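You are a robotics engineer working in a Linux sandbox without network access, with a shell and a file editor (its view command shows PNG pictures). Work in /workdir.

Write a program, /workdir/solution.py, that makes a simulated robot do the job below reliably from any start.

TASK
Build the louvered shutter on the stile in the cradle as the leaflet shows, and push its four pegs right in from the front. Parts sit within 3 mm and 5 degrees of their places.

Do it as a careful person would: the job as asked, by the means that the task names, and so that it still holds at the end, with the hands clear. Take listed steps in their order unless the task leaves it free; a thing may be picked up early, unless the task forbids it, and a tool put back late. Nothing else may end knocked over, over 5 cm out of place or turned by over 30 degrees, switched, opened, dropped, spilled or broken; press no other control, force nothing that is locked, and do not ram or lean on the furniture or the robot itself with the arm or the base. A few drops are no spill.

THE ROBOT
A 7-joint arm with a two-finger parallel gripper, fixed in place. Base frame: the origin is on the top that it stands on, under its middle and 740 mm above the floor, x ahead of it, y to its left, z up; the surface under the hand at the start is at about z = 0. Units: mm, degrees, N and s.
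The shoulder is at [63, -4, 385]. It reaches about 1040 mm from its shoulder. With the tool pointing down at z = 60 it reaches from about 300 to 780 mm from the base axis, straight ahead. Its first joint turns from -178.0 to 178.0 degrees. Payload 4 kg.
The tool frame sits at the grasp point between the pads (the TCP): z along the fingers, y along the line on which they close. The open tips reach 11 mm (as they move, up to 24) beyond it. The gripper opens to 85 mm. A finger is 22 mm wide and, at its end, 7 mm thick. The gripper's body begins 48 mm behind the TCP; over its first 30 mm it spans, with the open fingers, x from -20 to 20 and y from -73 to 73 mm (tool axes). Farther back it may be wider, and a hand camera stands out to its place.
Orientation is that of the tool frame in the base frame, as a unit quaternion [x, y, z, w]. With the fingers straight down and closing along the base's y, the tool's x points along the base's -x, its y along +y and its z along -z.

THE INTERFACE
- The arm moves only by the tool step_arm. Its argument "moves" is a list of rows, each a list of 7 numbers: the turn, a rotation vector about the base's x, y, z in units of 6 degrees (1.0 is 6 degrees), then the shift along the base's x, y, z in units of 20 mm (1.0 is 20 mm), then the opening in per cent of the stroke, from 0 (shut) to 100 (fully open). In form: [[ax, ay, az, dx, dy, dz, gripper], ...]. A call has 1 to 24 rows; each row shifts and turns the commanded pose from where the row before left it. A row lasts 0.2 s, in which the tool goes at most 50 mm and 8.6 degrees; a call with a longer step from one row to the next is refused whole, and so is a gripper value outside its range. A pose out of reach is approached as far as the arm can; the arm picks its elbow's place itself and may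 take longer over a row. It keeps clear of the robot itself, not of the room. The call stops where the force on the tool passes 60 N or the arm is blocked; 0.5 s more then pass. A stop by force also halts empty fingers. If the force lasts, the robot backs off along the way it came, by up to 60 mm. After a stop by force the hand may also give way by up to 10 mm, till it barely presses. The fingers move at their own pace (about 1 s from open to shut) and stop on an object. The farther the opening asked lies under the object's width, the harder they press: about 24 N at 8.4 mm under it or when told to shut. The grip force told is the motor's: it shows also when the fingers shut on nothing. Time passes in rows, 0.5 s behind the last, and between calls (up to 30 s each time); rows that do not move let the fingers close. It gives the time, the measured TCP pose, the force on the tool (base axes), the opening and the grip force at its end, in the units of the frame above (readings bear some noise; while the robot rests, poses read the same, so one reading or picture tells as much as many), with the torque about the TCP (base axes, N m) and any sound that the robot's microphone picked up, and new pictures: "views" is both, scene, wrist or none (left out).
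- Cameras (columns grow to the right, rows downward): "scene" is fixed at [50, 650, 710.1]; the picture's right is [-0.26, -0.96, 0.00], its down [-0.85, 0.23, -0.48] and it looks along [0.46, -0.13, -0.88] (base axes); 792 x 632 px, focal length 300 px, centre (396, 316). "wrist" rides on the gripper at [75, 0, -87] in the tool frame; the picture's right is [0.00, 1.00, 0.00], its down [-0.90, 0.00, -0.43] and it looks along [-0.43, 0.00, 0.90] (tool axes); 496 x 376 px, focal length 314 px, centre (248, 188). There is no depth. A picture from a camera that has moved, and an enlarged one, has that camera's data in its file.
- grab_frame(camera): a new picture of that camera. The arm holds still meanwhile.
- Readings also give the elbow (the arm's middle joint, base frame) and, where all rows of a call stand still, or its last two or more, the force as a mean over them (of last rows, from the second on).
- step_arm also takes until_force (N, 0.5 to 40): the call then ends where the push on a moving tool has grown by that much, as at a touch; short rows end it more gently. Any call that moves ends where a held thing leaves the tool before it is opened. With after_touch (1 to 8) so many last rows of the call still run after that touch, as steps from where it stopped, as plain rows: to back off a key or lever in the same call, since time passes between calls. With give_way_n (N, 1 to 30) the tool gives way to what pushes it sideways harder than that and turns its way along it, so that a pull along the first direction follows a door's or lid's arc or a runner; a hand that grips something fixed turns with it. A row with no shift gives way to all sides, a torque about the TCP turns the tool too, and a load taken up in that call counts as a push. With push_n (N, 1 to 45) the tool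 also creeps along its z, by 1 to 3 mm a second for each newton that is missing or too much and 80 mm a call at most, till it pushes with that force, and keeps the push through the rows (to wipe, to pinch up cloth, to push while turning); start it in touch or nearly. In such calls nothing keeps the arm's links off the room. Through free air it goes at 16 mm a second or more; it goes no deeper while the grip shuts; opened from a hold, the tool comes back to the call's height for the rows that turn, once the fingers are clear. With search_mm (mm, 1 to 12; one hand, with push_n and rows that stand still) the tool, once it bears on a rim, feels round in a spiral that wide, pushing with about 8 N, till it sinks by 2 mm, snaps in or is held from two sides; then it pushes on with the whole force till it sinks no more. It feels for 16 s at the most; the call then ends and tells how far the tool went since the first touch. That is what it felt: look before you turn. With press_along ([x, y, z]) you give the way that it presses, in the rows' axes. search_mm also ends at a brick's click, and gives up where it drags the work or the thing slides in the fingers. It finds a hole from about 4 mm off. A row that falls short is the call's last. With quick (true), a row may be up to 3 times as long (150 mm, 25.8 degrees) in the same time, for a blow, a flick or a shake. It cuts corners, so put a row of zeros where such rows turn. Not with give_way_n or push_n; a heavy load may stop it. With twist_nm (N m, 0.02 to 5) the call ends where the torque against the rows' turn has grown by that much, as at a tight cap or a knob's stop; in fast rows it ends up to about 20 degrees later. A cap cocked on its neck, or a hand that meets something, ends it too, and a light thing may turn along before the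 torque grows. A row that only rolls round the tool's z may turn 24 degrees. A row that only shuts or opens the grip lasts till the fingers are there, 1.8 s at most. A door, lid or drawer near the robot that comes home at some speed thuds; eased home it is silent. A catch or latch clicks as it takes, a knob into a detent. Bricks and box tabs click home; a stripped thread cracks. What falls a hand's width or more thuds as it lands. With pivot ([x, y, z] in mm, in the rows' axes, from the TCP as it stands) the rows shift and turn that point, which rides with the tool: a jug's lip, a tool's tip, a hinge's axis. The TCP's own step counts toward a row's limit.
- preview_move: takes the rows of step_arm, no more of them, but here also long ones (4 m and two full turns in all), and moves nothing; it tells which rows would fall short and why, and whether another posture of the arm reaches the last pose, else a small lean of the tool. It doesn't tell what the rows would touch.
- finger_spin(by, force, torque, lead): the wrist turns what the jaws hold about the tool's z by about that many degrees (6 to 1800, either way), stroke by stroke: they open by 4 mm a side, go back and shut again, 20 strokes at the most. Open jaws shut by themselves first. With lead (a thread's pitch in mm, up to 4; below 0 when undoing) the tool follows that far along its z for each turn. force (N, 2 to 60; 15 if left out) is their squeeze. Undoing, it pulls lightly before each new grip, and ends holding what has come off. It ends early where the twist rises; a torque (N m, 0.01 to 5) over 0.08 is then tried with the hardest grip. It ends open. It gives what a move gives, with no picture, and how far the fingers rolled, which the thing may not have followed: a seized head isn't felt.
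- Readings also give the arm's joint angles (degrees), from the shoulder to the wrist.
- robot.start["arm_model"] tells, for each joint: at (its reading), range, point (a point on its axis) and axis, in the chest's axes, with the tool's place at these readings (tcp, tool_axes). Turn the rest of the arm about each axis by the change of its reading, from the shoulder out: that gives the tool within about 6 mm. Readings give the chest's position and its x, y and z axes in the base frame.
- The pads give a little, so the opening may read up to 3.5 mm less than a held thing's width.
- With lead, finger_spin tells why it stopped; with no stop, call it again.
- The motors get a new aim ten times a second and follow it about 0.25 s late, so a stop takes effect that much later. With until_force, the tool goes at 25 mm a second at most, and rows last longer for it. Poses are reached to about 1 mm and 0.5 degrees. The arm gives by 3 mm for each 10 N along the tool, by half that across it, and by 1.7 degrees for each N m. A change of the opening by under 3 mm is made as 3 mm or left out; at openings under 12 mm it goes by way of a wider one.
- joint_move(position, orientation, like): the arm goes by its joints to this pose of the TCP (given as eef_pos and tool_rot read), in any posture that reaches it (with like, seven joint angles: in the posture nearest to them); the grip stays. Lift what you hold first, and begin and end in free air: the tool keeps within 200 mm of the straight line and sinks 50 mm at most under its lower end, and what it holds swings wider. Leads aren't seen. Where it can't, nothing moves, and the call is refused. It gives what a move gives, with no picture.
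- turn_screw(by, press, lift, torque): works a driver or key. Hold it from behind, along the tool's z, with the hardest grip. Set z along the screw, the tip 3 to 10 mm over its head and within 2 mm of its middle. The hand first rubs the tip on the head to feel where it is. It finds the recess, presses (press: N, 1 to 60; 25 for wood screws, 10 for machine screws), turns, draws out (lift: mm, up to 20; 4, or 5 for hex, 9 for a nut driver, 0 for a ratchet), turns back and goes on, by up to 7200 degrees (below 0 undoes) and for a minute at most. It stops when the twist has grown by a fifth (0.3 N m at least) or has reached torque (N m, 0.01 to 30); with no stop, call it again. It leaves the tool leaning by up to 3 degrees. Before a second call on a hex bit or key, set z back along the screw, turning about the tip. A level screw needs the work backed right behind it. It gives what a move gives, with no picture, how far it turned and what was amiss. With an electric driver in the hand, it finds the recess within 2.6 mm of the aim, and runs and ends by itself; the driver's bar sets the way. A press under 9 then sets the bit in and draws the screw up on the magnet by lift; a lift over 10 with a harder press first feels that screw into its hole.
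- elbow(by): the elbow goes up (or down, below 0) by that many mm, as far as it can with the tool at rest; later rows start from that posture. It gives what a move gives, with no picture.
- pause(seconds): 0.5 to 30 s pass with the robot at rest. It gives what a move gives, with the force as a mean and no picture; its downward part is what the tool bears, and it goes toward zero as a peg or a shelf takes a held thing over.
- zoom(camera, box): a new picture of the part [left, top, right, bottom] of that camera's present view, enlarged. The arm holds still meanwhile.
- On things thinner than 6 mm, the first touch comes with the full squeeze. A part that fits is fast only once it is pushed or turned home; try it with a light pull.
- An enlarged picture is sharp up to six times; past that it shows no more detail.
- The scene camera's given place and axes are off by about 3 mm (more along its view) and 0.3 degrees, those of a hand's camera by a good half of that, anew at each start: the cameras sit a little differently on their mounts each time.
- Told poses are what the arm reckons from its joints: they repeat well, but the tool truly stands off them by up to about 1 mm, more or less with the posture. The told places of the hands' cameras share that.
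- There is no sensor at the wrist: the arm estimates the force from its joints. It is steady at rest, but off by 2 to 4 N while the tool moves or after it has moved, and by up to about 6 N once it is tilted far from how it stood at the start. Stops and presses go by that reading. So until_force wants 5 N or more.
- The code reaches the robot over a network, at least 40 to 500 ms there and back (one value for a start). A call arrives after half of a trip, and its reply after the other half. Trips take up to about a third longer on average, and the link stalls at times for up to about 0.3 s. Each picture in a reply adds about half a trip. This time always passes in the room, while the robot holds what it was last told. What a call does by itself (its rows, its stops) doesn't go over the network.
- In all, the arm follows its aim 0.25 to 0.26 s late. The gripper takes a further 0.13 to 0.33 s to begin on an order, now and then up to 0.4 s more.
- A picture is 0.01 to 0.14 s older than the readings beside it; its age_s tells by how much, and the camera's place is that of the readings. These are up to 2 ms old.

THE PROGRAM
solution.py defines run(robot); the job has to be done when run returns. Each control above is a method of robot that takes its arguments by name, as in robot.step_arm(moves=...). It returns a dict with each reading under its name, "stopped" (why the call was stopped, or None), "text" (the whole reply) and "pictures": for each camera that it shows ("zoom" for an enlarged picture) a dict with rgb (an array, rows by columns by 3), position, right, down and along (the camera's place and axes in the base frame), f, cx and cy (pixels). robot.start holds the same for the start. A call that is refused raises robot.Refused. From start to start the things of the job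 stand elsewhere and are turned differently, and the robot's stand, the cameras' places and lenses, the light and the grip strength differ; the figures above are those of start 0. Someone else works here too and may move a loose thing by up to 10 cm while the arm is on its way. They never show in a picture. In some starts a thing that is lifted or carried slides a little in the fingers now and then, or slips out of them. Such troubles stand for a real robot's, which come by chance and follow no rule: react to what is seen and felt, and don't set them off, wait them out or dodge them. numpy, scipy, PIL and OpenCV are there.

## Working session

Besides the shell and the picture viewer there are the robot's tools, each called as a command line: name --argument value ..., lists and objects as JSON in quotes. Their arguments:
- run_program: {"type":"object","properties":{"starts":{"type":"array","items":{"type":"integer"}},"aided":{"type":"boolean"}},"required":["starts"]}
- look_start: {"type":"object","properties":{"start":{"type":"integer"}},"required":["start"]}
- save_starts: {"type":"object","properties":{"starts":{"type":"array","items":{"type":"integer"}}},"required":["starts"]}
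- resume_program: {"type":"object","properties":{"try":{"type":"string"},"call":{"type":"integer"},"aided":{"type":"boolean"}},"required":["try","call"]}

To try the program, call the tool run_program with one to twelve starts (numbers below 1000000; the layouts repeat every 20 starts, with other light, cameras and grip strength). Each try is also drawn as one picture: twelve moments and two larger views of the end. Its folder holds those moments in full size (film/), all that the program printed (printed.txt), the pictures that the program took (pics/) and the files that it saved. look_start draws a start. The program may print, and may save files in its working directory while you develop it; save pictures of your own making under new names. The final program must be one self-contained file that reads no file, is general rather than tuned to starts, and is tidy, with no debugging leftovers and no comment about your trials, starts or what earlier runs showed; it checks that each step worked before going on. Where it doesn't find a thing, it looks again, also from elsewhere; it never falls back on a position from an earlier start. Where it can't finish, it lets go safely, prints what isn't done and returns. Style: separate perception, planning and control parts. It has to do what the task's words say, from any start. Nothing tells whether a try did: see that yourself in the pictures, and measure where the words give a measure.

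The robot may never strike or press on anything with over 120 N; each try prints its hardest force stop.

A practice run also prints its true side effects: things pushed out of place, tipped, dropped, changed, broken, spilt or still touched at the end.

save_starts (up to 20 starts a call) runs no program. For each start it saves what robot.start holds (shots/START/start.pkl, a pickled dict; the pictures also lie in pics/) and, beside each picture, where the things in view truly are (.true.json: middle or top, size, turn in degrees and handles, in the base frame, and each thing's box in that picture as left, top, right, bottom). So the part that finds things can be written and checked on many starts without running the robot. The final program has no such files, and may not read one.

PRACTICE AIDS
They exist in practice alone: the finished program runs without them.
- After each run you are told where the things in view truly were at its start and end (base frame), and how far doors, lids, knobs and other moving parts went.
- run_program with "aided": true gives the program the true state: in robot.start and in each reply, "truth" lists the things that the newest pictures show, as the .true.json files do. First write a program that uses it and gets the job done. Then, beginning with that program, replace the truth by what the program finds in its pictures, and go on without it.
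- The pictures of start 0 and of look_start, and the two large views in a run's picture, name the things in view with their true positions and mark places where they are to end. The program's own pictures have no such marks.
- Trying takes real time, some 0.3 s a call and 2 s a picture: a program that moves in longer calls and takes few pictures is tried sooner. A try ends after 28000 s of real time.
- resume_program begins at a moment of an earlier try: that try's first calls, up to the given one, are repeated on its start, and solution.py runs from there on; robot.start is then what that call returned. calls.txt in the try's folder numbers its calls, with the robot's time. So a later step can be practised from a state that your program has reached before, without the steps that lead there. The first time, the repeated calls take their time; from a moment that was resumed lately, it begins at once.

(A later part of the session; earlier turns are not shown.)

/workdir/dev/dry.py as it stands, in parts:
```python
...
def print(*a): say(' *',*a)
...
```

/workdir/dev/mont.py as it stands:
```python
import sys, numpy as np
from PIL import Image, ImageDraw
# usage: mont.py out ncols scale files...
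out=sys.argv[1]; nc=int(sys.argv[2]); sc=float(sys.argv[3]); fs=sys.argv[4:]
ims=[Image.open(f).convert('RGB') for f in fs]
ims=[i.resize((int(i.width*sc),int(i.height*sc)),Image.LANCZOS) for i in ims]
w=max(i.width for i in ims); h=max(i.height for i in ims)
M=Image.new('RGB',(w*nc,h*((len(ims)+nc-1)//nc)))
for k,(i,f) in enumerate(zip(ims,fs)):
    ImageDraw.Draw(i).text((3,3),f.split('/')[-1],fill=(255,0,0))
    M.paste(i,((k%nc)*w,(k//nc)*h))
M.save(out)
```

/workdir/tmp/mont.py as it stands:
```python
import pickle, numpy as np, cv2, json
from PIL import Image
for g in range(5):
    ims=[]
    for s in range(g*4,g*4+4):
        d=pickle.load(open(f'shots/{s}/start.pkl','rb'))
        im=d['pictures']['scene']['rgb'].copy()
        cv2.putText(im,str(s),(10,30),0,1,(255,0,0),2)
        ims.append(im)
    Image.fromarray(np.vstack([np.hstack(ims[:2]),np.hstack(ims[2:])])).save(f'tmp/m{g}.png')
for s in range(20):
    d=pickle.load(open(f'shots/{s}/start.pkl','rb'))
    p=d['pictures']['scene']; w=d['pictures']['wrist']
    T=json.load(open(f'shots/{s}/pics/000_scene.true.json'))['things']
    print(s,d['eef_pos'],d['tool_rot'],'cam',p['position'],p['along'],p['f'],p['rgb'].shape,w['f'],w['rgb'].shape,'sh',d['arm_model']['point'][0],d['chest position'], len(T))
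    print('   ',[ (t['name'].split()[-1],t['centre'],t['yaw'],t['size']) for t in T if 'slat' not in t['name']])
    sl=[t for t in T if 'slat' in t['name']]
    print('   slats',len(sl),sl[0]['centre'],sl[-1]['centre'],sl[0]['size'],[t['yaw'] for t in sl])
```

```bash
cd /workdir; sed -n '/===== upper stile/,$p' runs/049_start85/log.txt | grep -v wood | sed 's/the force on the tool changed.*got//' | cut -c1-200 | head -12; echo;  sed -n '/===== upper stile/,$p' runs/049_start87/log.txt | grep -v "wood 1.0" | sed 's/the force on the tool changed.*got//' | cut -c1-200 | head -90; sed -n '/^class EdgeMatches/,/^def calibrate/p' src/c_view.py
```

```text
[430 887] ===== upper stile
[440 914] fit lying upper stile [ 1.04 -0.74 -0.  ] rv [ 0.    0.   -0.32] sup 0.70 end 0.94 n 262
[441 917] feel 0.3 err [-0.3 -0.1  0.1] F [0.3 0.1 2.1] T [0.09, 0.03, 0.06]
[442 919] opening 0 -> 30.1 grip 25.5
[447 928] PRINT Traceback (most recent call last):
  File "solution.py", line 2593, in run
    if not builder.attempt(name,step): print('FAILED at',name); break
           ~~~~~~~~~~~~~~~^^^^^^^^^^^
  File "solution.py", line 2437, in attempt
    step()
    ~~~~^^
  File "solution.py", line 2325, in set_upper_stile

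[423 874] ===== upper stile
[433 900] fit lying upper stile [ 0.61  0.56 -0.  ] rv [ 0.    0.   -0.02] sup 1.00 end 1.00 n 353
[434 902] feel 0.1 err [-0.1 -0.7  0. ] F [ 1.5 -2.4  2. ] T [0.29, 0.19, 0.04]
[435 904] opening 0 -> 30.0 grip 32.9
[439 914] fit held upper stile [-0.04  0.84 -0.92] rv [-0.23 -0.09 -0.04] sup 0.98 end 1.00 n 118
[439 914] fit built rail [-0.2   1.04 -0.32] rv [-0.04  0.    0.  ] sup 0.93 end 0.92 n 65
[441 917] fit held upper stile [-0.05  0.45  1.35] rv [-0.06 -0.28  0.13] sup 0.98 end 1.00 n 118
[441 917] fit built rail [-0.23  0.44 -0.65] rv [-0.02  0.    0.  ] sup 0.93 end 0.94 n 79
[450 939] STOP stopped in row 11:  F [1.5, 0.3, 3.2]
[451 941] STOP stopped in row 3:  F [1.4, 1.7, -1.1]
[451 941] feel 10.1 err [-0.7  0.9 10.2] F [ 1.4  1.7 -1.1] T [-0.28, 0.12, 0.21]
[451 941] lower_stile 8.1
[454 945] STOP stopped in row 4:  F [0.8, -0.5, 0.8]
[455 946] STOP stopped in row 3:  F [1.7, -0.5, 3.8]
[455 946] feel 13.7 err [-1.   0.6 14.5] F [ 1.7 -0.5  3.8] T [0.26, 0.35, 0.09]
[455 946] lower_stile 11.7
[458 950] STOP stopped in row 4:  F [0.5, 0.6, 0.8]
[459 952] STOP stopped in row 3:  F [2.4, 1.2, 1.1]
[459 952] feel 13.4 err [-1.1  0.6 12.5] F [2.4 1.2 1.1] T [-0.01, 0.32, 0.0]
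[459 952] lower_stile 11.3
[464 961] fit held upper stile [-0.05  0.42 -0.51] rv [-0.13  1.8  -0.21] sup 1.00 end 1.00 n 119
[464 961] fit built rail [-0.26  0.81 -0.44] rv [-0.04  0.    0.  ] sup 0.92 end 0.91 n 73
[466 964] fit held upper stile [-0.03 -0.26  0.02] rv [ 0.23 -0.02  0.14] sup 0.99 end 1.00 n 118
[466 964] fit built rail [-0.41  0.79 -0.67] rv [-0.02  0.    0.  ] sup 0.91 end 0.91 n 91
[475 986] STOP stopped in row 5:  F [0.5, -0.3, -2.1]
[476 988] STOP stopped in row 5:  F [1.8, -0.8, -0.1]
[477 990] STOP stopped in row 3:  F [2.9, -0.1, -1.5]
[477 990] feel 21.3 err [-0.3  0.2 21.1] F [ 2.9 -0.1 -1.5] T [0.12, 0.27, 0.07]
[477 990] lower_stile 19.3
[480 993] STOP stopped in row 3:  F [2.5, -1.6, 0.8]
[481 995] STOP stopped in row 3:  F [3.7, -1.4, 2.1]
[481 995] feel 20.2 err [ 0.4  0.3 24.4] F [ 3.7 -1.4  2.1] T [-0.11, 0.4, -0.05]
[481 995] lower_stile 18.3
[484 998] STOP stopped in row 3:  F [0.7, -3.0, 4.4]
[484 998] feel 20.2 err [-1.4 -1.4 22.9] F [ 0.7 -3.   4.4] T [0.02, 0.1, 0.21]
[484 998] lower_stile 18.2
[485 1000] PRINT upper stile: the upper stile does not go on
[487 1001] fit held upper stile [-0.06 -0.14  0.1 ] rv [ 0.02 -3.38  0.23] sup 1.00 end 1.00 n 119
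[490 1007] fit held upper stile [-0.04  0.4   0.66] rv [-0.27 -0.13 -0.17] sup 0.99 end 1.00 n 118
[492 1012] feel -0.4 err [0.4 0.  0.1] F [1.9 1.1 0.7] T [0.18, 0.26, 0.07]
[493 1013] opening 38.0 -> 37.6 grip 0.3
[494 1014] SOUND heard: thud, thud
[495 1018] SOUND heard: thud
[502 1030] fit lying upper stile [-5.22 -1.49  0.  ] rv [0.   0.   0.09] sup 0.06 end 0.09 n 25
[502 1030] PRINT upper stile: the upper stile is not where it was
[505 1035] REFUSED joint_move it found no way there; nothing moved
[512 1048] REFUSED joint_move it found no way there; nothing moved
[524 1081] stray upper stile [445. 264.  45.] 3 None
[531 1101] stray upper stile [457. 183.  10.] 3 None
[537 1124] stray upper stile [454. 108.  10.] 3 None
[543 1154] fit lying upper stile [ 0.45  8.7  -1.04] rv [-0.81  0.02 -0.78] sup 0.61 end 0.09 n 119
[543 1154] stray upper stile [439. -12.  45.] 3 ('[ 317.26 -396.41   21.63] rv [-125.67    1.46    0.71]', array([ 1.  , -0.01, -0.02]), array([ 0.  ,  0.81, -0.58]))
[545 1168] flank 1 [-0.  -0.8  0.6] [(0.36, 74), (0.09, 67)]
[545 1168] survey [('upper stile', [317.0, -396.0, 22.0])] missing []
[548 1174] turnplan upper stile 3 [ 371.87 -179.9    23.4 ] rv [-33.33 -19.25  57.85]
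[557 1200] fit lying upper stile [-0.15  2.43  1.52] rv [0.03 0.18 4.65] sup 0.21 end 0.12 n 79
[557 1200] PRINT upper stile: the upper stile is not where it was
[560 1205] REFUSED joint_move it found no way there; nothing moved
[567 1220] REFUSED joint_move it found no way there; nothing moved
[580 1255] fit lying upper stile [ 0.43 -1.98  0.13] rv [-0.02 -0.01 -0.6 ] sup 0.65 end 0.94 n 68
[580 1255] stray upper stile [ 317. -396.    0.] 3 ('[ 201.72 -201.67  243.81] rv [-122.45   21.77 -106.67]', array([ 0.13, -0.38,  0.92]), array([ 0.99,  0.04, -0.13]))
[582 1264] flank 1 [-1.  -0.   0.1] [(0.08, 15), (0.04, 28)]
[582 1264] survey [('upper stile', [202.0, -202.0, 244.0])] missing []
[589 1277] REFUSED joint_move it found no way there; nothing moved
[597 1296] fit lying upper stile [-3.52  1.74  0.03] rv [0.17 1.2  3.25] sup 0.18 end 0.24 n 75
[597 1296] PRINT upper stile: the upper stile is not where it was
[599 1300] REFUSED joint_move it found no way there; nothing moved
[606 1313] REFUSED joint_move it found no way there; nothing moved
[614 1337] REFUSED joint_move it found no way there; nothing moved
[621 1351] stray upper stile [ 202. -202.    0.] 3 None
[622 1351] REFUSED joint_move it found no way there; nothing moved
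[630 1374] fit lying upper stile [-0.1  -0.29  0.25] rv [ 1.16 -0.06 -0.07] sup 0.58 end 0.60 n 312
[630 1374] stray upper stile [151. -57.  10.] 3 ('[163.23  68.14  62.28] rv [ 4.86 -7.91 90.15]', array([-0.01,  0.99,  0.14]), array([-0.03, -0.14,  0.99]))
[630 1374] survey [('upper stile', [163.0, 68.0, 62.0])] missing []
[633 1388] turnplan upper stile 0 None
[633 1388] dragplan upper stile None
[633 1388] PRINT upper stile: no way to take the upper stile
[635 1391] REFUSED joint_move it found no way there; nothing moved
[642 1403] REFUSED joint_move it found no way there; nothing moved
[656 1446] fit lying upper stile [-0.02 -0.05  0.05] rv [ 0.03 -0.03 -0.02] sup 0.66 end 0.66 n 335
[656 1446] stray upper stile [163.  68.   0.] 3 ('[163.11  64.16  38.53] rv [ 4.06 -1.86 90.03]', array([-0.  ,  1.  ,  0.07]), array([ 0.02, -0.07,  1.  ]))
[656 1446] survey [('upper stile', [163.0, 64.0, 39.0])] missing []
[658 1454] turnplan upper stile 0 None
[658 1454] dragplan upper stile None
[658 1454] PRINT upper stile: no way to take the upper stile
[660 1458] REFUSED joint_move it found no way there; nothing moved
[667 1470] REFUSED joint_move it found no way there; nothing moved
[679 1502] jm [ 70.   0.   0. 116.   4.  73.  20.] [ 46.   1. -24. 115.   4.  73.  21.]
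[680 1505] stray upper stile [163.  64.   0.] 3 None
[682 1514] REFUSED joint_move it found no way there; nothing moved
class EdgeMatches:
    """Where the edges of a part, expected at a pose, really lie in a view.

    `lighter` says that the part is lighter than what lies behind it; holes are always darker.
    An edge counts where the colour changes by at least the `contrast` per pixel.
    """

    BLEED = 0.36  # Pixels by which the lighter side of a strong edge spreads into the darker.

    def __init__(self, view, kind, pose, reach, obstacles, lighter=False, contrast=4.0):
        outline = kind.outline
        sight = unit(pose.local(view.camera.p) - outline.points)
        outline = outline.where((np.sum(sight * outline.seen, axis=1) > 0.25 * outline.rim)
                                & (np.sum(sight * outline.unseen, axis=1) <= 0))
        outline = outline.where(view.shows(pose(outline.points), obstacles + kind.solid.at(pose)))
        self.view, self.outline, self.expected = view, outline, outline
        self.found, self.across, self.scale = np.empty((0, 2)), np.empty((0, 2)), np.empty(0)
        if len(outline.points):
            self._search(pose, reach, outline.rim | lighter, contrast)

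    def _search(self, pose, reach, darker_outside, contrast):
        view, outline = self.view, self.outline
        points = pose(outline.points)
        pixels = view.project(points)
        along = unit(view.project(points + outline.along @ pose.R.T) - pixels)
        across = along[:, ::-1] * [1, -1]
        outward = view.project(points + outline.outward @ pose.R.T) - pixels
        across *= np.where(np.sum(across * outward, axis=1) < 0, -1, 1)[:, None]
        scale = view.f / view.camera.local(points)[:, 2]
        span = max(1.5, reach * np.median(scale))
        offsets = np.arange(-np.ceil(span) - 2, np.ceil(span) + 2.1, 0.5)
        line = pixels[:, None] + offsets[None, :, None] * across[:, None]
        width = np.clip(0.6 * np.median(scale), 0.7, 4.0)
        profile = np.mean([view.sample(view.channels, line + k * width * along[:, None])
                           for k in (-1, -0.5, 0, 0.5, 1)], axis=0)
        slope = cv2.GaussianBlur(np.gradient(profile, 0.5, axis=1), (7, 1), 1.2)
        strength = np.linalg.norm(slope, axis=2)
        usable = (slope[..., 0] * darker_outside[:, None] <= 0) & view.inside(line, 1)
        score = np.where(usable & (view.sample(view.clear, line) > 0.5), strength, 0.0)
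        peaks = np.zeros_like(score, bool)
        peaks[:, 2:-2] = (strength[:, 2:-2] >= strength[:, 1:-3]) & (strength[:, 2:-2] > strength[:, 3:-1])
        merit = np.where(peaks, np.sqrt(score) * np.exp(-0.5 * (offsets / span) ** 2), 0.0)
        best = np.clip(merit.argmax(axis=1), 1, len(offsets) - 2)
        rows = np.arange(len(best))
        before, top, after = (strength[rows, best + k] for k in (-1, 0, 1))
        shift = np.clip(0.5 * (before - after) / np.minimum(before - 2 * top + after, -1e-6), -1, 1)
        good = (merit[rows, best] > 0) & (top > contrast)
        inner, outer = (profile[rows, np.clip(best + k, 0, len(offsets) - 1), 0] + 1 for k in (-4, 4))
        bleed = self.BLEED * np.tanh(np.log(inner / outer))
        self.found = (pixels + (offsets[best] + 0.5 * shift - bleed)[:, None] * across)[good]
        self.outline, self.across, self.scale = outline.where(good), across[good], scale[good]

    def misses(self, pose, camera=None):
        """How far, in pixels, each edge point at this pose lies from its match."""
        pixels = self.view.project(pose(self.outline.points), camera)
        return np.sum((pixels - self.found) * self.across, axis=1)


def robust(misses, worth=60):
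    """Residuals that discount outliers and together count as no more than `worth` readings."""
    return np.sign(misses) * np.sqrt(np.log1p(misses ** 2) * min(1.0, worth / len(misses)))


class Fit:
    """A part's pose, refined from a guess until its outline lies on the pictures' edges.

    `freedom` gives, for the part's three shifts and three turns, how far the guess may be
    off; zero holds that coordinate. `support` is the share of the visible outline that
    ends up on an edge, `end_support` that of its crosswise edges, and `count` the number
    of points that do.
    """

    def __init__(self, views, kind, guess, freedom, reaches=(4.0, 2.0, 0.8), obstacles=Solid(), **look):
        freedom = np.asarray(freedom, float)
        free, change = freedom > 0, np.zeros(6)
        self.pose, self.support, self.end_support, self.count = guess, 0.0, 0.0, 0
        for reach in reaches:
            self.matches = [EdgeMatches(view, kind, self.pose, reach, obstacles, **look) for view in views]
            if sum(len(m.found) for m in self.matches) < 8:
                return
            noise = np.concatenate([np.maximum(0.4, 0.15 * reach * m.scale) for m in self.matches])

            def residuals(values):
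                change[free] = values
                pose = guess.nudged(change)
                misses = np.concatenate([m.misses(pose) for m in self.matches])
                return np.concatenate([robust(misses / noise), values / freedom[free]])

            change[free] = least_squares(residuals, change[free], x_scale=freedom[free], max_nfev=20, ftol=1e-4).x
            self.pose = guess.nudged(change)
        self.close = [np.abs(m.misses(self.pose)) < np.maximum(0.9, 0.43 * reaches[-1] * m.scale)
                      for m in self.matches]
        along = np.concatenate([m.outline.along[close, 0] for m, close in zip(self.matches, self.close)])
        expected = np.concatenate([m.expected.along[:, 0] for m in self.matches])
        self.count, self.support = len(along), len(along) / len(expected)
        self.end_support = (np.sum(np.abs(along) < 0.5) + 2) / (np.sum(np.abs(expected) < 0.5) + 2)

    @property
    def merit(self):
        """A measure by which to choose between fits to the same pictures."""
        return self.count * self.support * (1 + self.end_support)


def calibrate(views, stile):
```

```bash
cd /workdir; sed -n '/^def fit_lying/,/^def wood_share/p' src/c_view.py; sed -n '/^class View/,/^class EdgeMatches/p' src/c_view.py; ls runs/049_start85/pics | tail -4; ls runs/049_start87/pics | awk -F_ '$1>430 && $1<512' | grep png | tr '\n' ' '; ls runs/049_start87/f4[3-9]*
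```

```text
def fit_lying(views, kind, guess, ground, reaches=(4.0, 2.0, 0.8)):
    """The fit of a part near a guess: as it would rest on the ground's solids, or else askew like the guess."""
    rest, fits = settled(kind, guess, ground), []
    if Part(kind, guess).lies_like(rest, 7.5):
        rough = Fit(views, kind, rest, (5, 5, 0, 0, 0, 5), reaches[:-1], ground)
        fits.append(Fit(views, kind, settled(kind, rough.pose, ground), (2, 2, 0, 0, 0, 1), reaches[-2:], ground))
    if not fits or (fits[0].support < 0.9 and not Part(kind, guess).lies_like(rest, 0.5)):
        fits.append(Fit(views, kind, guess, (3, 3, 1, 1, 1, 2), reaches, ground))
    return fits[-1] if fits[-1].support > fits[0].support + 0.06 else fits[0]


def fit_held(views, held, tool, obstacles):
    """The fit of a held part, which can slide and turn only in the plane of the pads.

    The long stile shows too little of its ends to tell a slide along it, and glare can make a peg faint.
    """
    closing = np.abs(held.pose.R[1]) > 0.5
    play, slides = (0.2, [0]) if held.kind is UPPER_STILE else (3, [0, 9, -9, 18, -18])
    freedom = (*np.where(closing, 0.3, [play, 2, 2]), *np.where(closing, 3, 0.45))
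    fits, contrast = [], 2.0 if held.kind is PEG else 4.0
    for slide, swing in itertools.product(slides, (0, 4, -4, 8, -8, 13, -13, 19, -19, 26, -26, 34, -34)):
        guess = tool @ held.pose.shifted(slide * held.pose.x * [1, 0, 1]).turned(swing * EY, 8 * EZ)
        fits.append(Fit(views, held.kind, guess, freedom, (4.0, 1.5, 0.7), obstacles, contrast=contrast))
        best = max(fits, key=lambda fit: fit.merit * (1.2 if fit is fits[0] else 1))
        if best.support > 0.8 and best.end_support > 0.55:
            break
    return best


def fit_placed(views, part, obstacles):
    """The fit of a part that is in its known place, which shows the small errors of the hand's pose there."""
    shifts = 1.5 - 0.8 * np.abs(part.pose.R[2])
    return Fit(views, part.kind, part.pose, (*shifts, *(0.1 * np.abs(part.pose.R[2]))), (3.0, 1.2, 0.6), obstacles)


def is_in_place(views, part, obstacles):
    """Whether a part that was built in shows where it belongs, give or take some lean."""
    return Fit(views, part.kind, part.pose, (1, 1.5, 3, 0.5, 2, 0.7), (6.0, 3.0, 1.5, 0.8), obstacles).support > 0.5


def wood_share(view, slat, table):
class View:
    """A picture with its camera, corrected by the camera's measured mounting error."""

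    NEAREST = 10.0

    def __init__(self, picture, mount=Pose(), hand=Solid()):
        self.rgb = np.asarray(picture["rgb"], np.float32)
        self.channels = self.rgb @ CHANNELS.T
        self.told = Pose(picture["position"], axes_from(picture["along"], np.asarray(picture["down"])))
        self.camera = self.told @ mount
        self.f = picture["f"]
        self.centre = np.array([picture["cx"], picture["cy"]])
        self.size = np.array(self.rgb.shape[1::-1])
        self.clear = self.free_of(hand.grown(1.5))

    def remount(self, mount):
        self.camera = self.told @ mount

    def project(self, points, camera=None):
        local = (camera or self.camera).local(points)
        return self.centre + self.f * local[..., :2] / np.maximum(local[..., 2:], 1.0)

    def inside(self, pixels, margin=2.0):
        return np.all((pixels > margin) & (pixels < self.size - margin), axis=-1)

    def box_round(self, points, camera):
        """The part of the picture, of the same shape, that shows the points to this camera with a margin."""
        pixels = self.project(points, camera)
        size = self.size * np.clip(((np.ptp(pixels, axis=0) + 16) / self.size).max(), 1 / 5, 1)
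        corner = np.clip((pixels.min(axis=0) + pixels.max(axis=0) - size) / 2, 0, self.size - size)
        return [int(round(value)) for value in (*corner, *(corner + size))]

    def free_of(self, solid):
        """A map of the picture that is 0 where the solid shows and 1 elsewhere."""
        free = np.ones(self.rgb.shape[:2], np.uint8)
        for corners in solid.corners():
            depths = self.camera.local(corners)[:, 2:] - self.NEAREST
            ahead = depths[:, 0] > 0
            shares = depths[ahead, None] / (depths[ahead, None] - depths[~ahead])
            cuts = corners[ahead, None] + shares * (corners[~ahead] - corners[ahead, None])
            if ahead.any():
                pixels = self.project(np.vstack([corners[ahead], *cuts]))
                cv2.fillConvexPoly(free, cv2.convexHull(pixels.astype(np.int32)), 0)
        return free.astype(np.float32)

    @staticmethod
    def sample(image, pixels):
        """Values of the picture, or of a map of its size, at a 2-D array of pixels."""
        grid = np.asarray(pixels, np.float32) - 0.5
        return cv2.remap(image, grid[..., 0], grid[..., 1], cv2.INTER_LINEAR, borderMode=cv2.BORDER_REPLICATE)

    def shows(self, points, obstacles=Solid()):
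        """Whether each point lies in the picture, hidden by neither the hand nor the obstacles."""
        pixels = self.project(points)
        clear = self.sample(self.clear, pixels[None])[0] > 0.99
        return self.inside(pixels, 3) & clear & ~obstacles.grown(-0.9).hides(self.camera.p, points)


class EdgeMatches:
490_wrist.json
490_wrist.png
497_wrist.json
497_wrist.png
431_wrist.png 435_wrist.png 446_wrist.png 454_wrist.png 464_wrist.png 466_zoom.png 472_wrist.png 475_wrist.png 477_wrist.png 479_wrist.png 482_wrist.png 489_wrist.png 491_wrist.png runs/049_start87/f433_lying_upper.jpg
runs/049_start87/f439_built_rail.jpg
runs/049_start87/f439_held_upper.jpg
runs/049_start87/f441_built_rail.jpg
runs/049_start87/f441_held_upper.jpg
runs/049_start87/f464_built_rail.jpg
runs/049_start87/f464_held_upper.jpg
runs/049_start87/f466_built_rail.jpg
runs/049_start87/f466_held_upper.jpg
runs/049_start87/f487_held_upper.jpg
runs/049_start87/f490_held_upper.jpg
```

View /workdir/runs/049_start87/film.png

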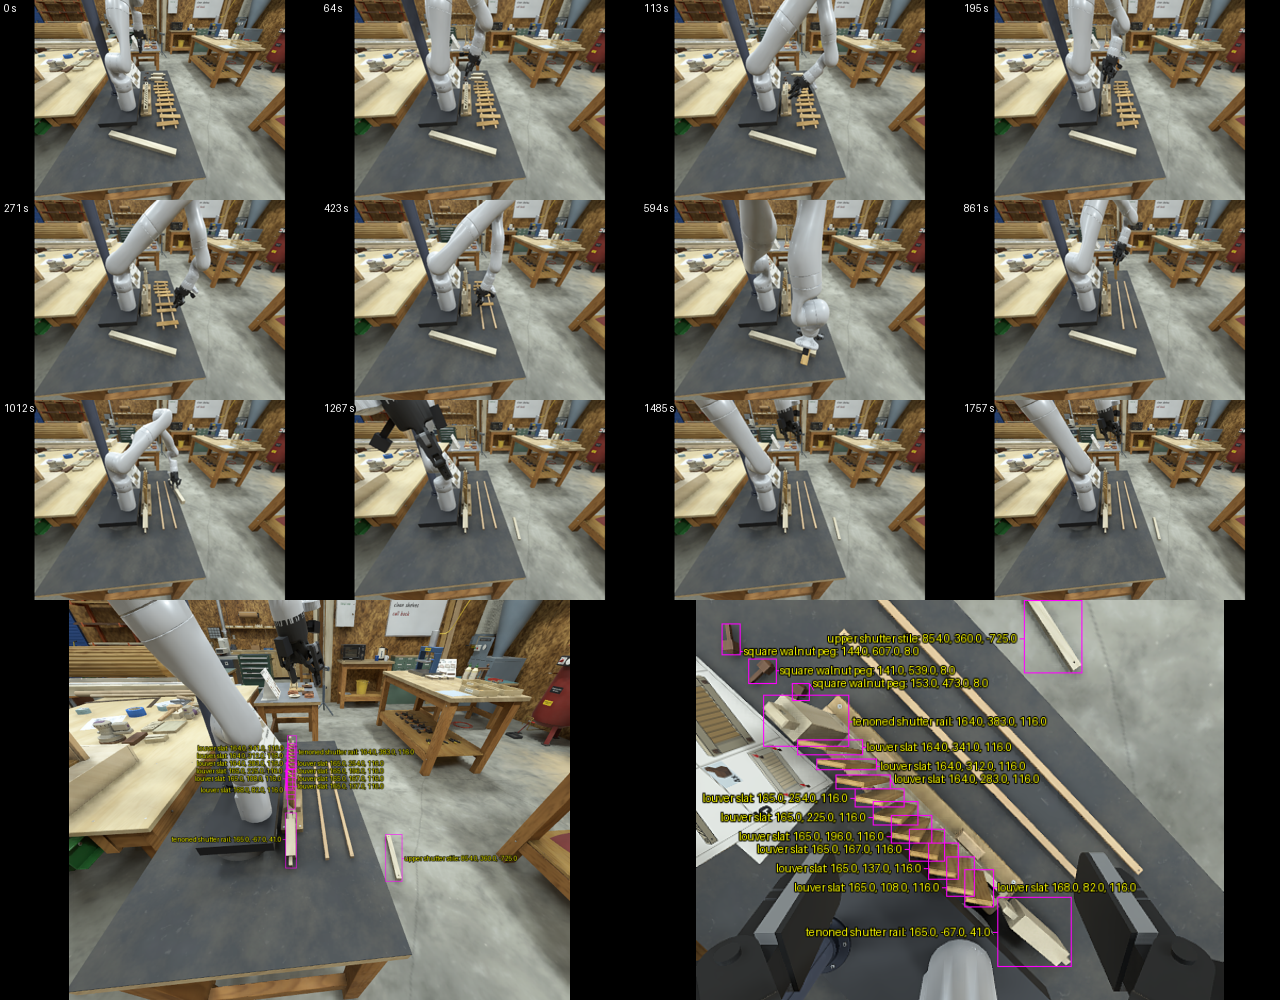

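```bash
cd /workdir; r=runs/049_start87; python3 dev/mont.py tmp/m.png 4 0.75 $r/f439_built_rail.jpg $r/f441_built_rail.jpg $r/f464_built_rail.jpg $r/f466_built_rail.jpg $r/f487_held_upper.jpg $r/f490_held_upper.jpg $r/f433_lying_upper.jpg $r/f502_lying_upper.jpg; sed -n 440,495p $r/calls.txt | tr '\n' ';'; python3 -c "
from PIL import Image; print(Image.open('tmp/m.png').size)"
```

```text
440 924.1 s step_arm;441 926.0 s step_arm;442 928.1 s step_arm;443 931.4 s step_arm;444 933.2 s step_arm;445 935.2 s step_arm;446 936.3 s step_arm;447 939.3 s step_arm;448 940.9 s step_arm;449 942.1 s step_arm;450 943.1 s step_arm;451 944.8 s step_arm;452 946.2 s step_arm;453 947.4 s step_arm;454 948.5 s step_arm;455 950.2 s step_arm;456 951.8 s step_arm;457 953.6 s step_arm;458 958.5 s step_arm;459 960.4 s joint_move;460 961.4 s step_arm;461 961.7 s grab_frame;462 964.5 s step_arm;463 964.7 s grab_frame;464 967.7 s step_arm;465 972.2 s step_arm;466 974.1 s step_arm;467 976.1 s step_arm;468 979.4 s step_arm;469 981.2 s step_arm;470 983.5 s step_arm;471 984.5 s step_arm;472 986.2 s step_arm;473 988.0 s step_arm;474 989.5 s step_arm;475 990.8 s step_arm;476 991.8 s step_arm;477 993.2 s step_arm;478 994.6 s step_arm;479 995.8 s step_arm;480 996.8 s step_arm;481 998.2 s step_arm;482 999.8 s step_arm;483 1001.0 s step_arm;484 1001.4 s grab_frame;485 1005.9 s joint_move;486 1006.9 s step_arm;487 1007.2 s grab_frame;488 1008.4 s step_arm;489 1011.5 s step_arm;490 1013.0 s step_arm;491 1014.4 s step_arm;492 1017.7 s joint_move;493 1019.5 s step_arm;494 1019.8 s grab_frame;495 1024.3 s joint_move;(4464, 564)
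```

View /workdir/tmp/m.png

```text
read_image /workdir/tmp/m.png failed: ret.returncode=1, ret.stderr=b'convert: the picture is 4464x564 pixels; each side may be at most 4096\n'
```

```bash
cd /workdir; r=runs/049_start87; python3 dev/mont.py tmp/m.png 3 0.36 $r/f439_built_rail.jpg $r/f441_built_rail.jpg $r/f464_built_rail.jpg $r/f466_built_rail.jpg $r/f487_held_upper.jpg $r/f490_held_upper.jpg; python3 -c "
from PIL import Image; print(Image.open('tmp/m.png').size)"
```

```text
(534, 270)
```

View /workdir/tmp/m.png

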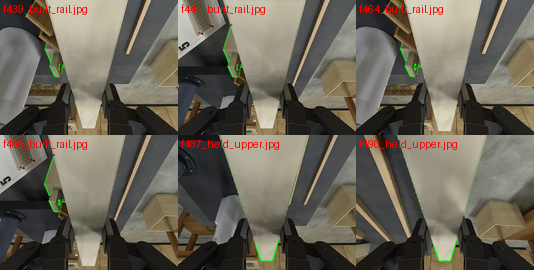

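```bash
cd /workdir; r=runs/049_start87; python3 dev/mont.py tmp/m.png 3 1 $r/f439_built_rail.jpg $r/f441_built_rail.jpg $r/f464_built_rail.jpg $r/f466_built_rail.jpg $r/f487_held_upper.jpg $r/f490_held_upper.jpg; grep -n "SOUND" $r/log.txt
```

```text
229:[494 1014] SOUND heard: thud, thud
230:[495 1018] SOUND heard: thud
```

View /workdir/tmp/m.png

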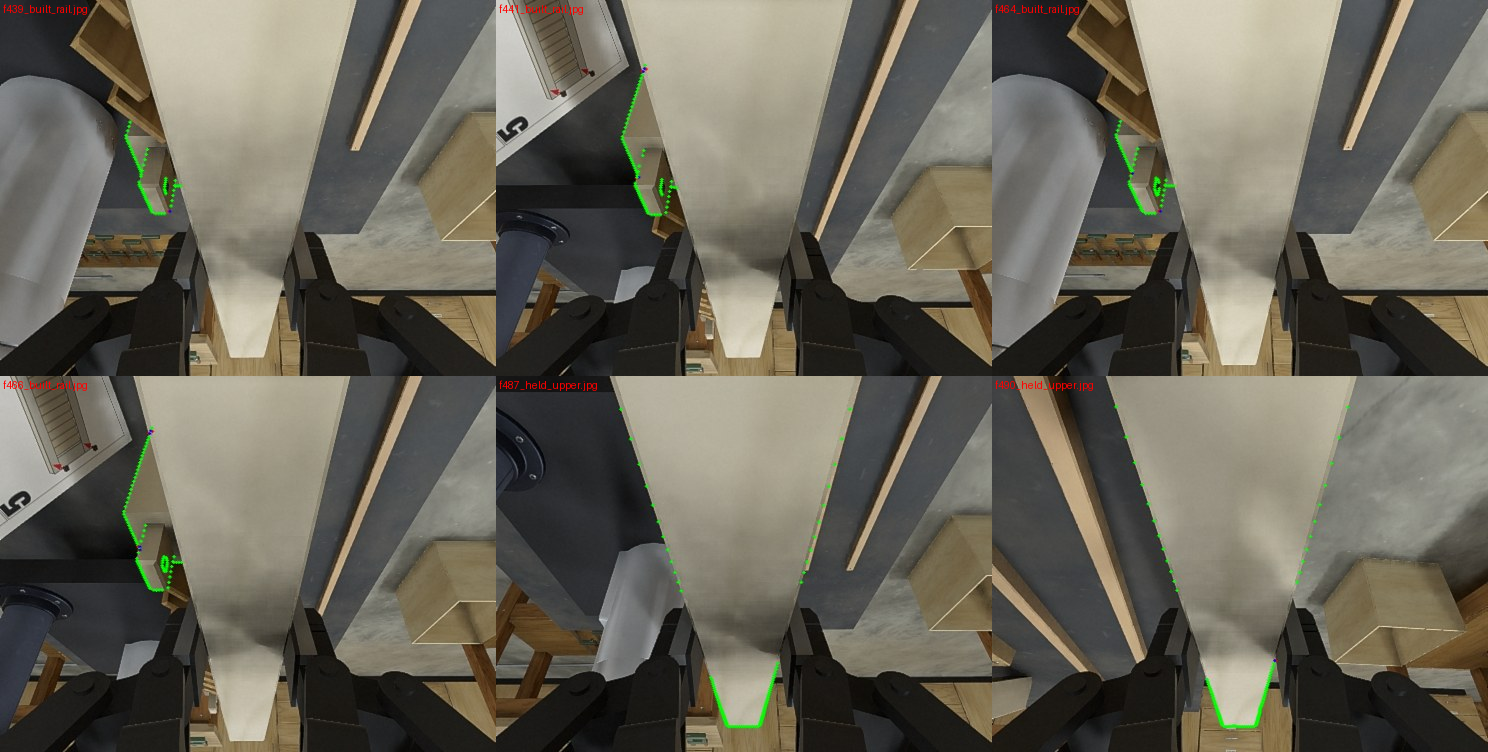

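```bash
cd /workdir; for d in runs/03[1-9]_start* runs/04[0-9]_start*; do [ -f $d/log.txt ] || continue; l=$(grep "lower_stile\|PRINT upper stile" $d/log.txt | sed 's/.*lower_stile //; s/.*PRINT upper stile: \(.*\)/[\1]/' | sed 's/the upper stile //' | tr '\n' ' ' | cut -c1-150); s=${d##*start}; [ -n "$l" ] && echo "${d#runs/} L$((s%20)): $l"; done
```

```text
031_start42 L2: [slipped out of the fingers (injected)] [the fingers missed the upper stile] [the fingers missed the upper stile] [slipped out of the fingers (injecte
031_start43 L3: 12.3 12.4 12.2 1.0 
031_start46 L6: [slipped out of the fingers] 0.9 
031_start49 L9: [slipped out of the fingers] [slipped out of the fingers (injected)] [slipped out of the fingers (injected)] [slipped out of the fingers] [slipped out
031_start52 L12: [slipped out of the fingers (injected)] [slipped out of the fingers (injected)] [slipped out of the fingers (injected)] [the fingers missed the upper 
035_start38 L18: [slipped out of the fingers] 0.3 
035_start40 L0: -0.2 
035_start41 L1: 0.5 
035_start44 L4: -0.5 
035_start45 L5: 0.3 
035_start48 L8: [slipped out of the fingers (injected)] 0.7 
035_start50 L10: [slipped out of the fingers (injected)] 0.8 
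036_start53 L13: -0.5 
036_start54 L14: -0.3 
036_start55 L15: -0.0 
036_start56 L16: [slipped out of the fingers] 0.4 
036_start57 L17: 0.4 
036_start58 L18: -0.3 
036_start59 L19: 0.7 
036_start60 L0: [slipped out of the fingers] [slipped out of the fingers] -0.4 
038_start56 L16: [no slat is to be seen] [no way to take the slat] [no way to take the slat] [no way to take the slat] [no way to take the slat] [no way to take the sl
039_start61 L1: 0.1 
039_start62 L2: 5.1 9.7 9.5 0.2 
039_start64 L4: 0.0 
039_start65 L5: -0.1 
039_start66 L6: 29.0 28.7 1.8 
039_start67 L7: -0.5 
039_start76 L16: 0.5 
048_start68 L8: 13.5 13.1 13.1 1.5 
048_start69 L9: -0.4 
048_start70 L10: -0.2 
048_start71 L11: -0.0 
048_start72 L12: [slipped out of the fingers] -0.1 
048_start74 L14: 28.2 28.9 31.0 31.0 31.1 31.2 31.2 [does not go on] [slipped out of the fingers] -0.6 
048_start75 L15: 1.0 
048_start77 L17: -0.3 
048_start78 L18: 0.4 
048_start79 L19: -0.7 
048_start80 L0: 27.3 27.4 0.4 
049_start81 L1: -0.3 
049_start82 L2: 0.3 
049_start83 L3: 0.3 
049_start84 L4: 0.3 
049_start86 L6: 12.9 8.3 12.9 -0.1 
049_start87 L7: 8.1 11.7 11.3 19.3 18.3 18.2 [does not go on] [is not where it was] [is not where it was] [is not where it was] [no way to take the upper stile] [no w
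049_start88 L8: 8.9 12.9 13.0 0.4 
049_start89 L9: 0.9 
049_start90 L10: 11.0 -0.3 
049_start91 L11: -0.4 
049_start92 L12: 0.5 
```

```bash
cd /workdir; r=runs/049_start85; python3 dev/mont.py tmp/m.png 2 1 $r/pics/497_wrist.png $r/pics/490_wrist.png; python3 -c "
from PIL import Image; im=Image.open('$r/f440_lying_upper.jpg'); print(im.size); m=Image.open('tmp/m.png'); o=Image.new('RGB',(max(im.size[0],m.size[0]),im.size[1]+m.size[1])); o.paste(m,(0,0)); o.paste(im,(0,m.size[1])); o.save('tmp/m.png')"
```

```text
(1488, 376)
```

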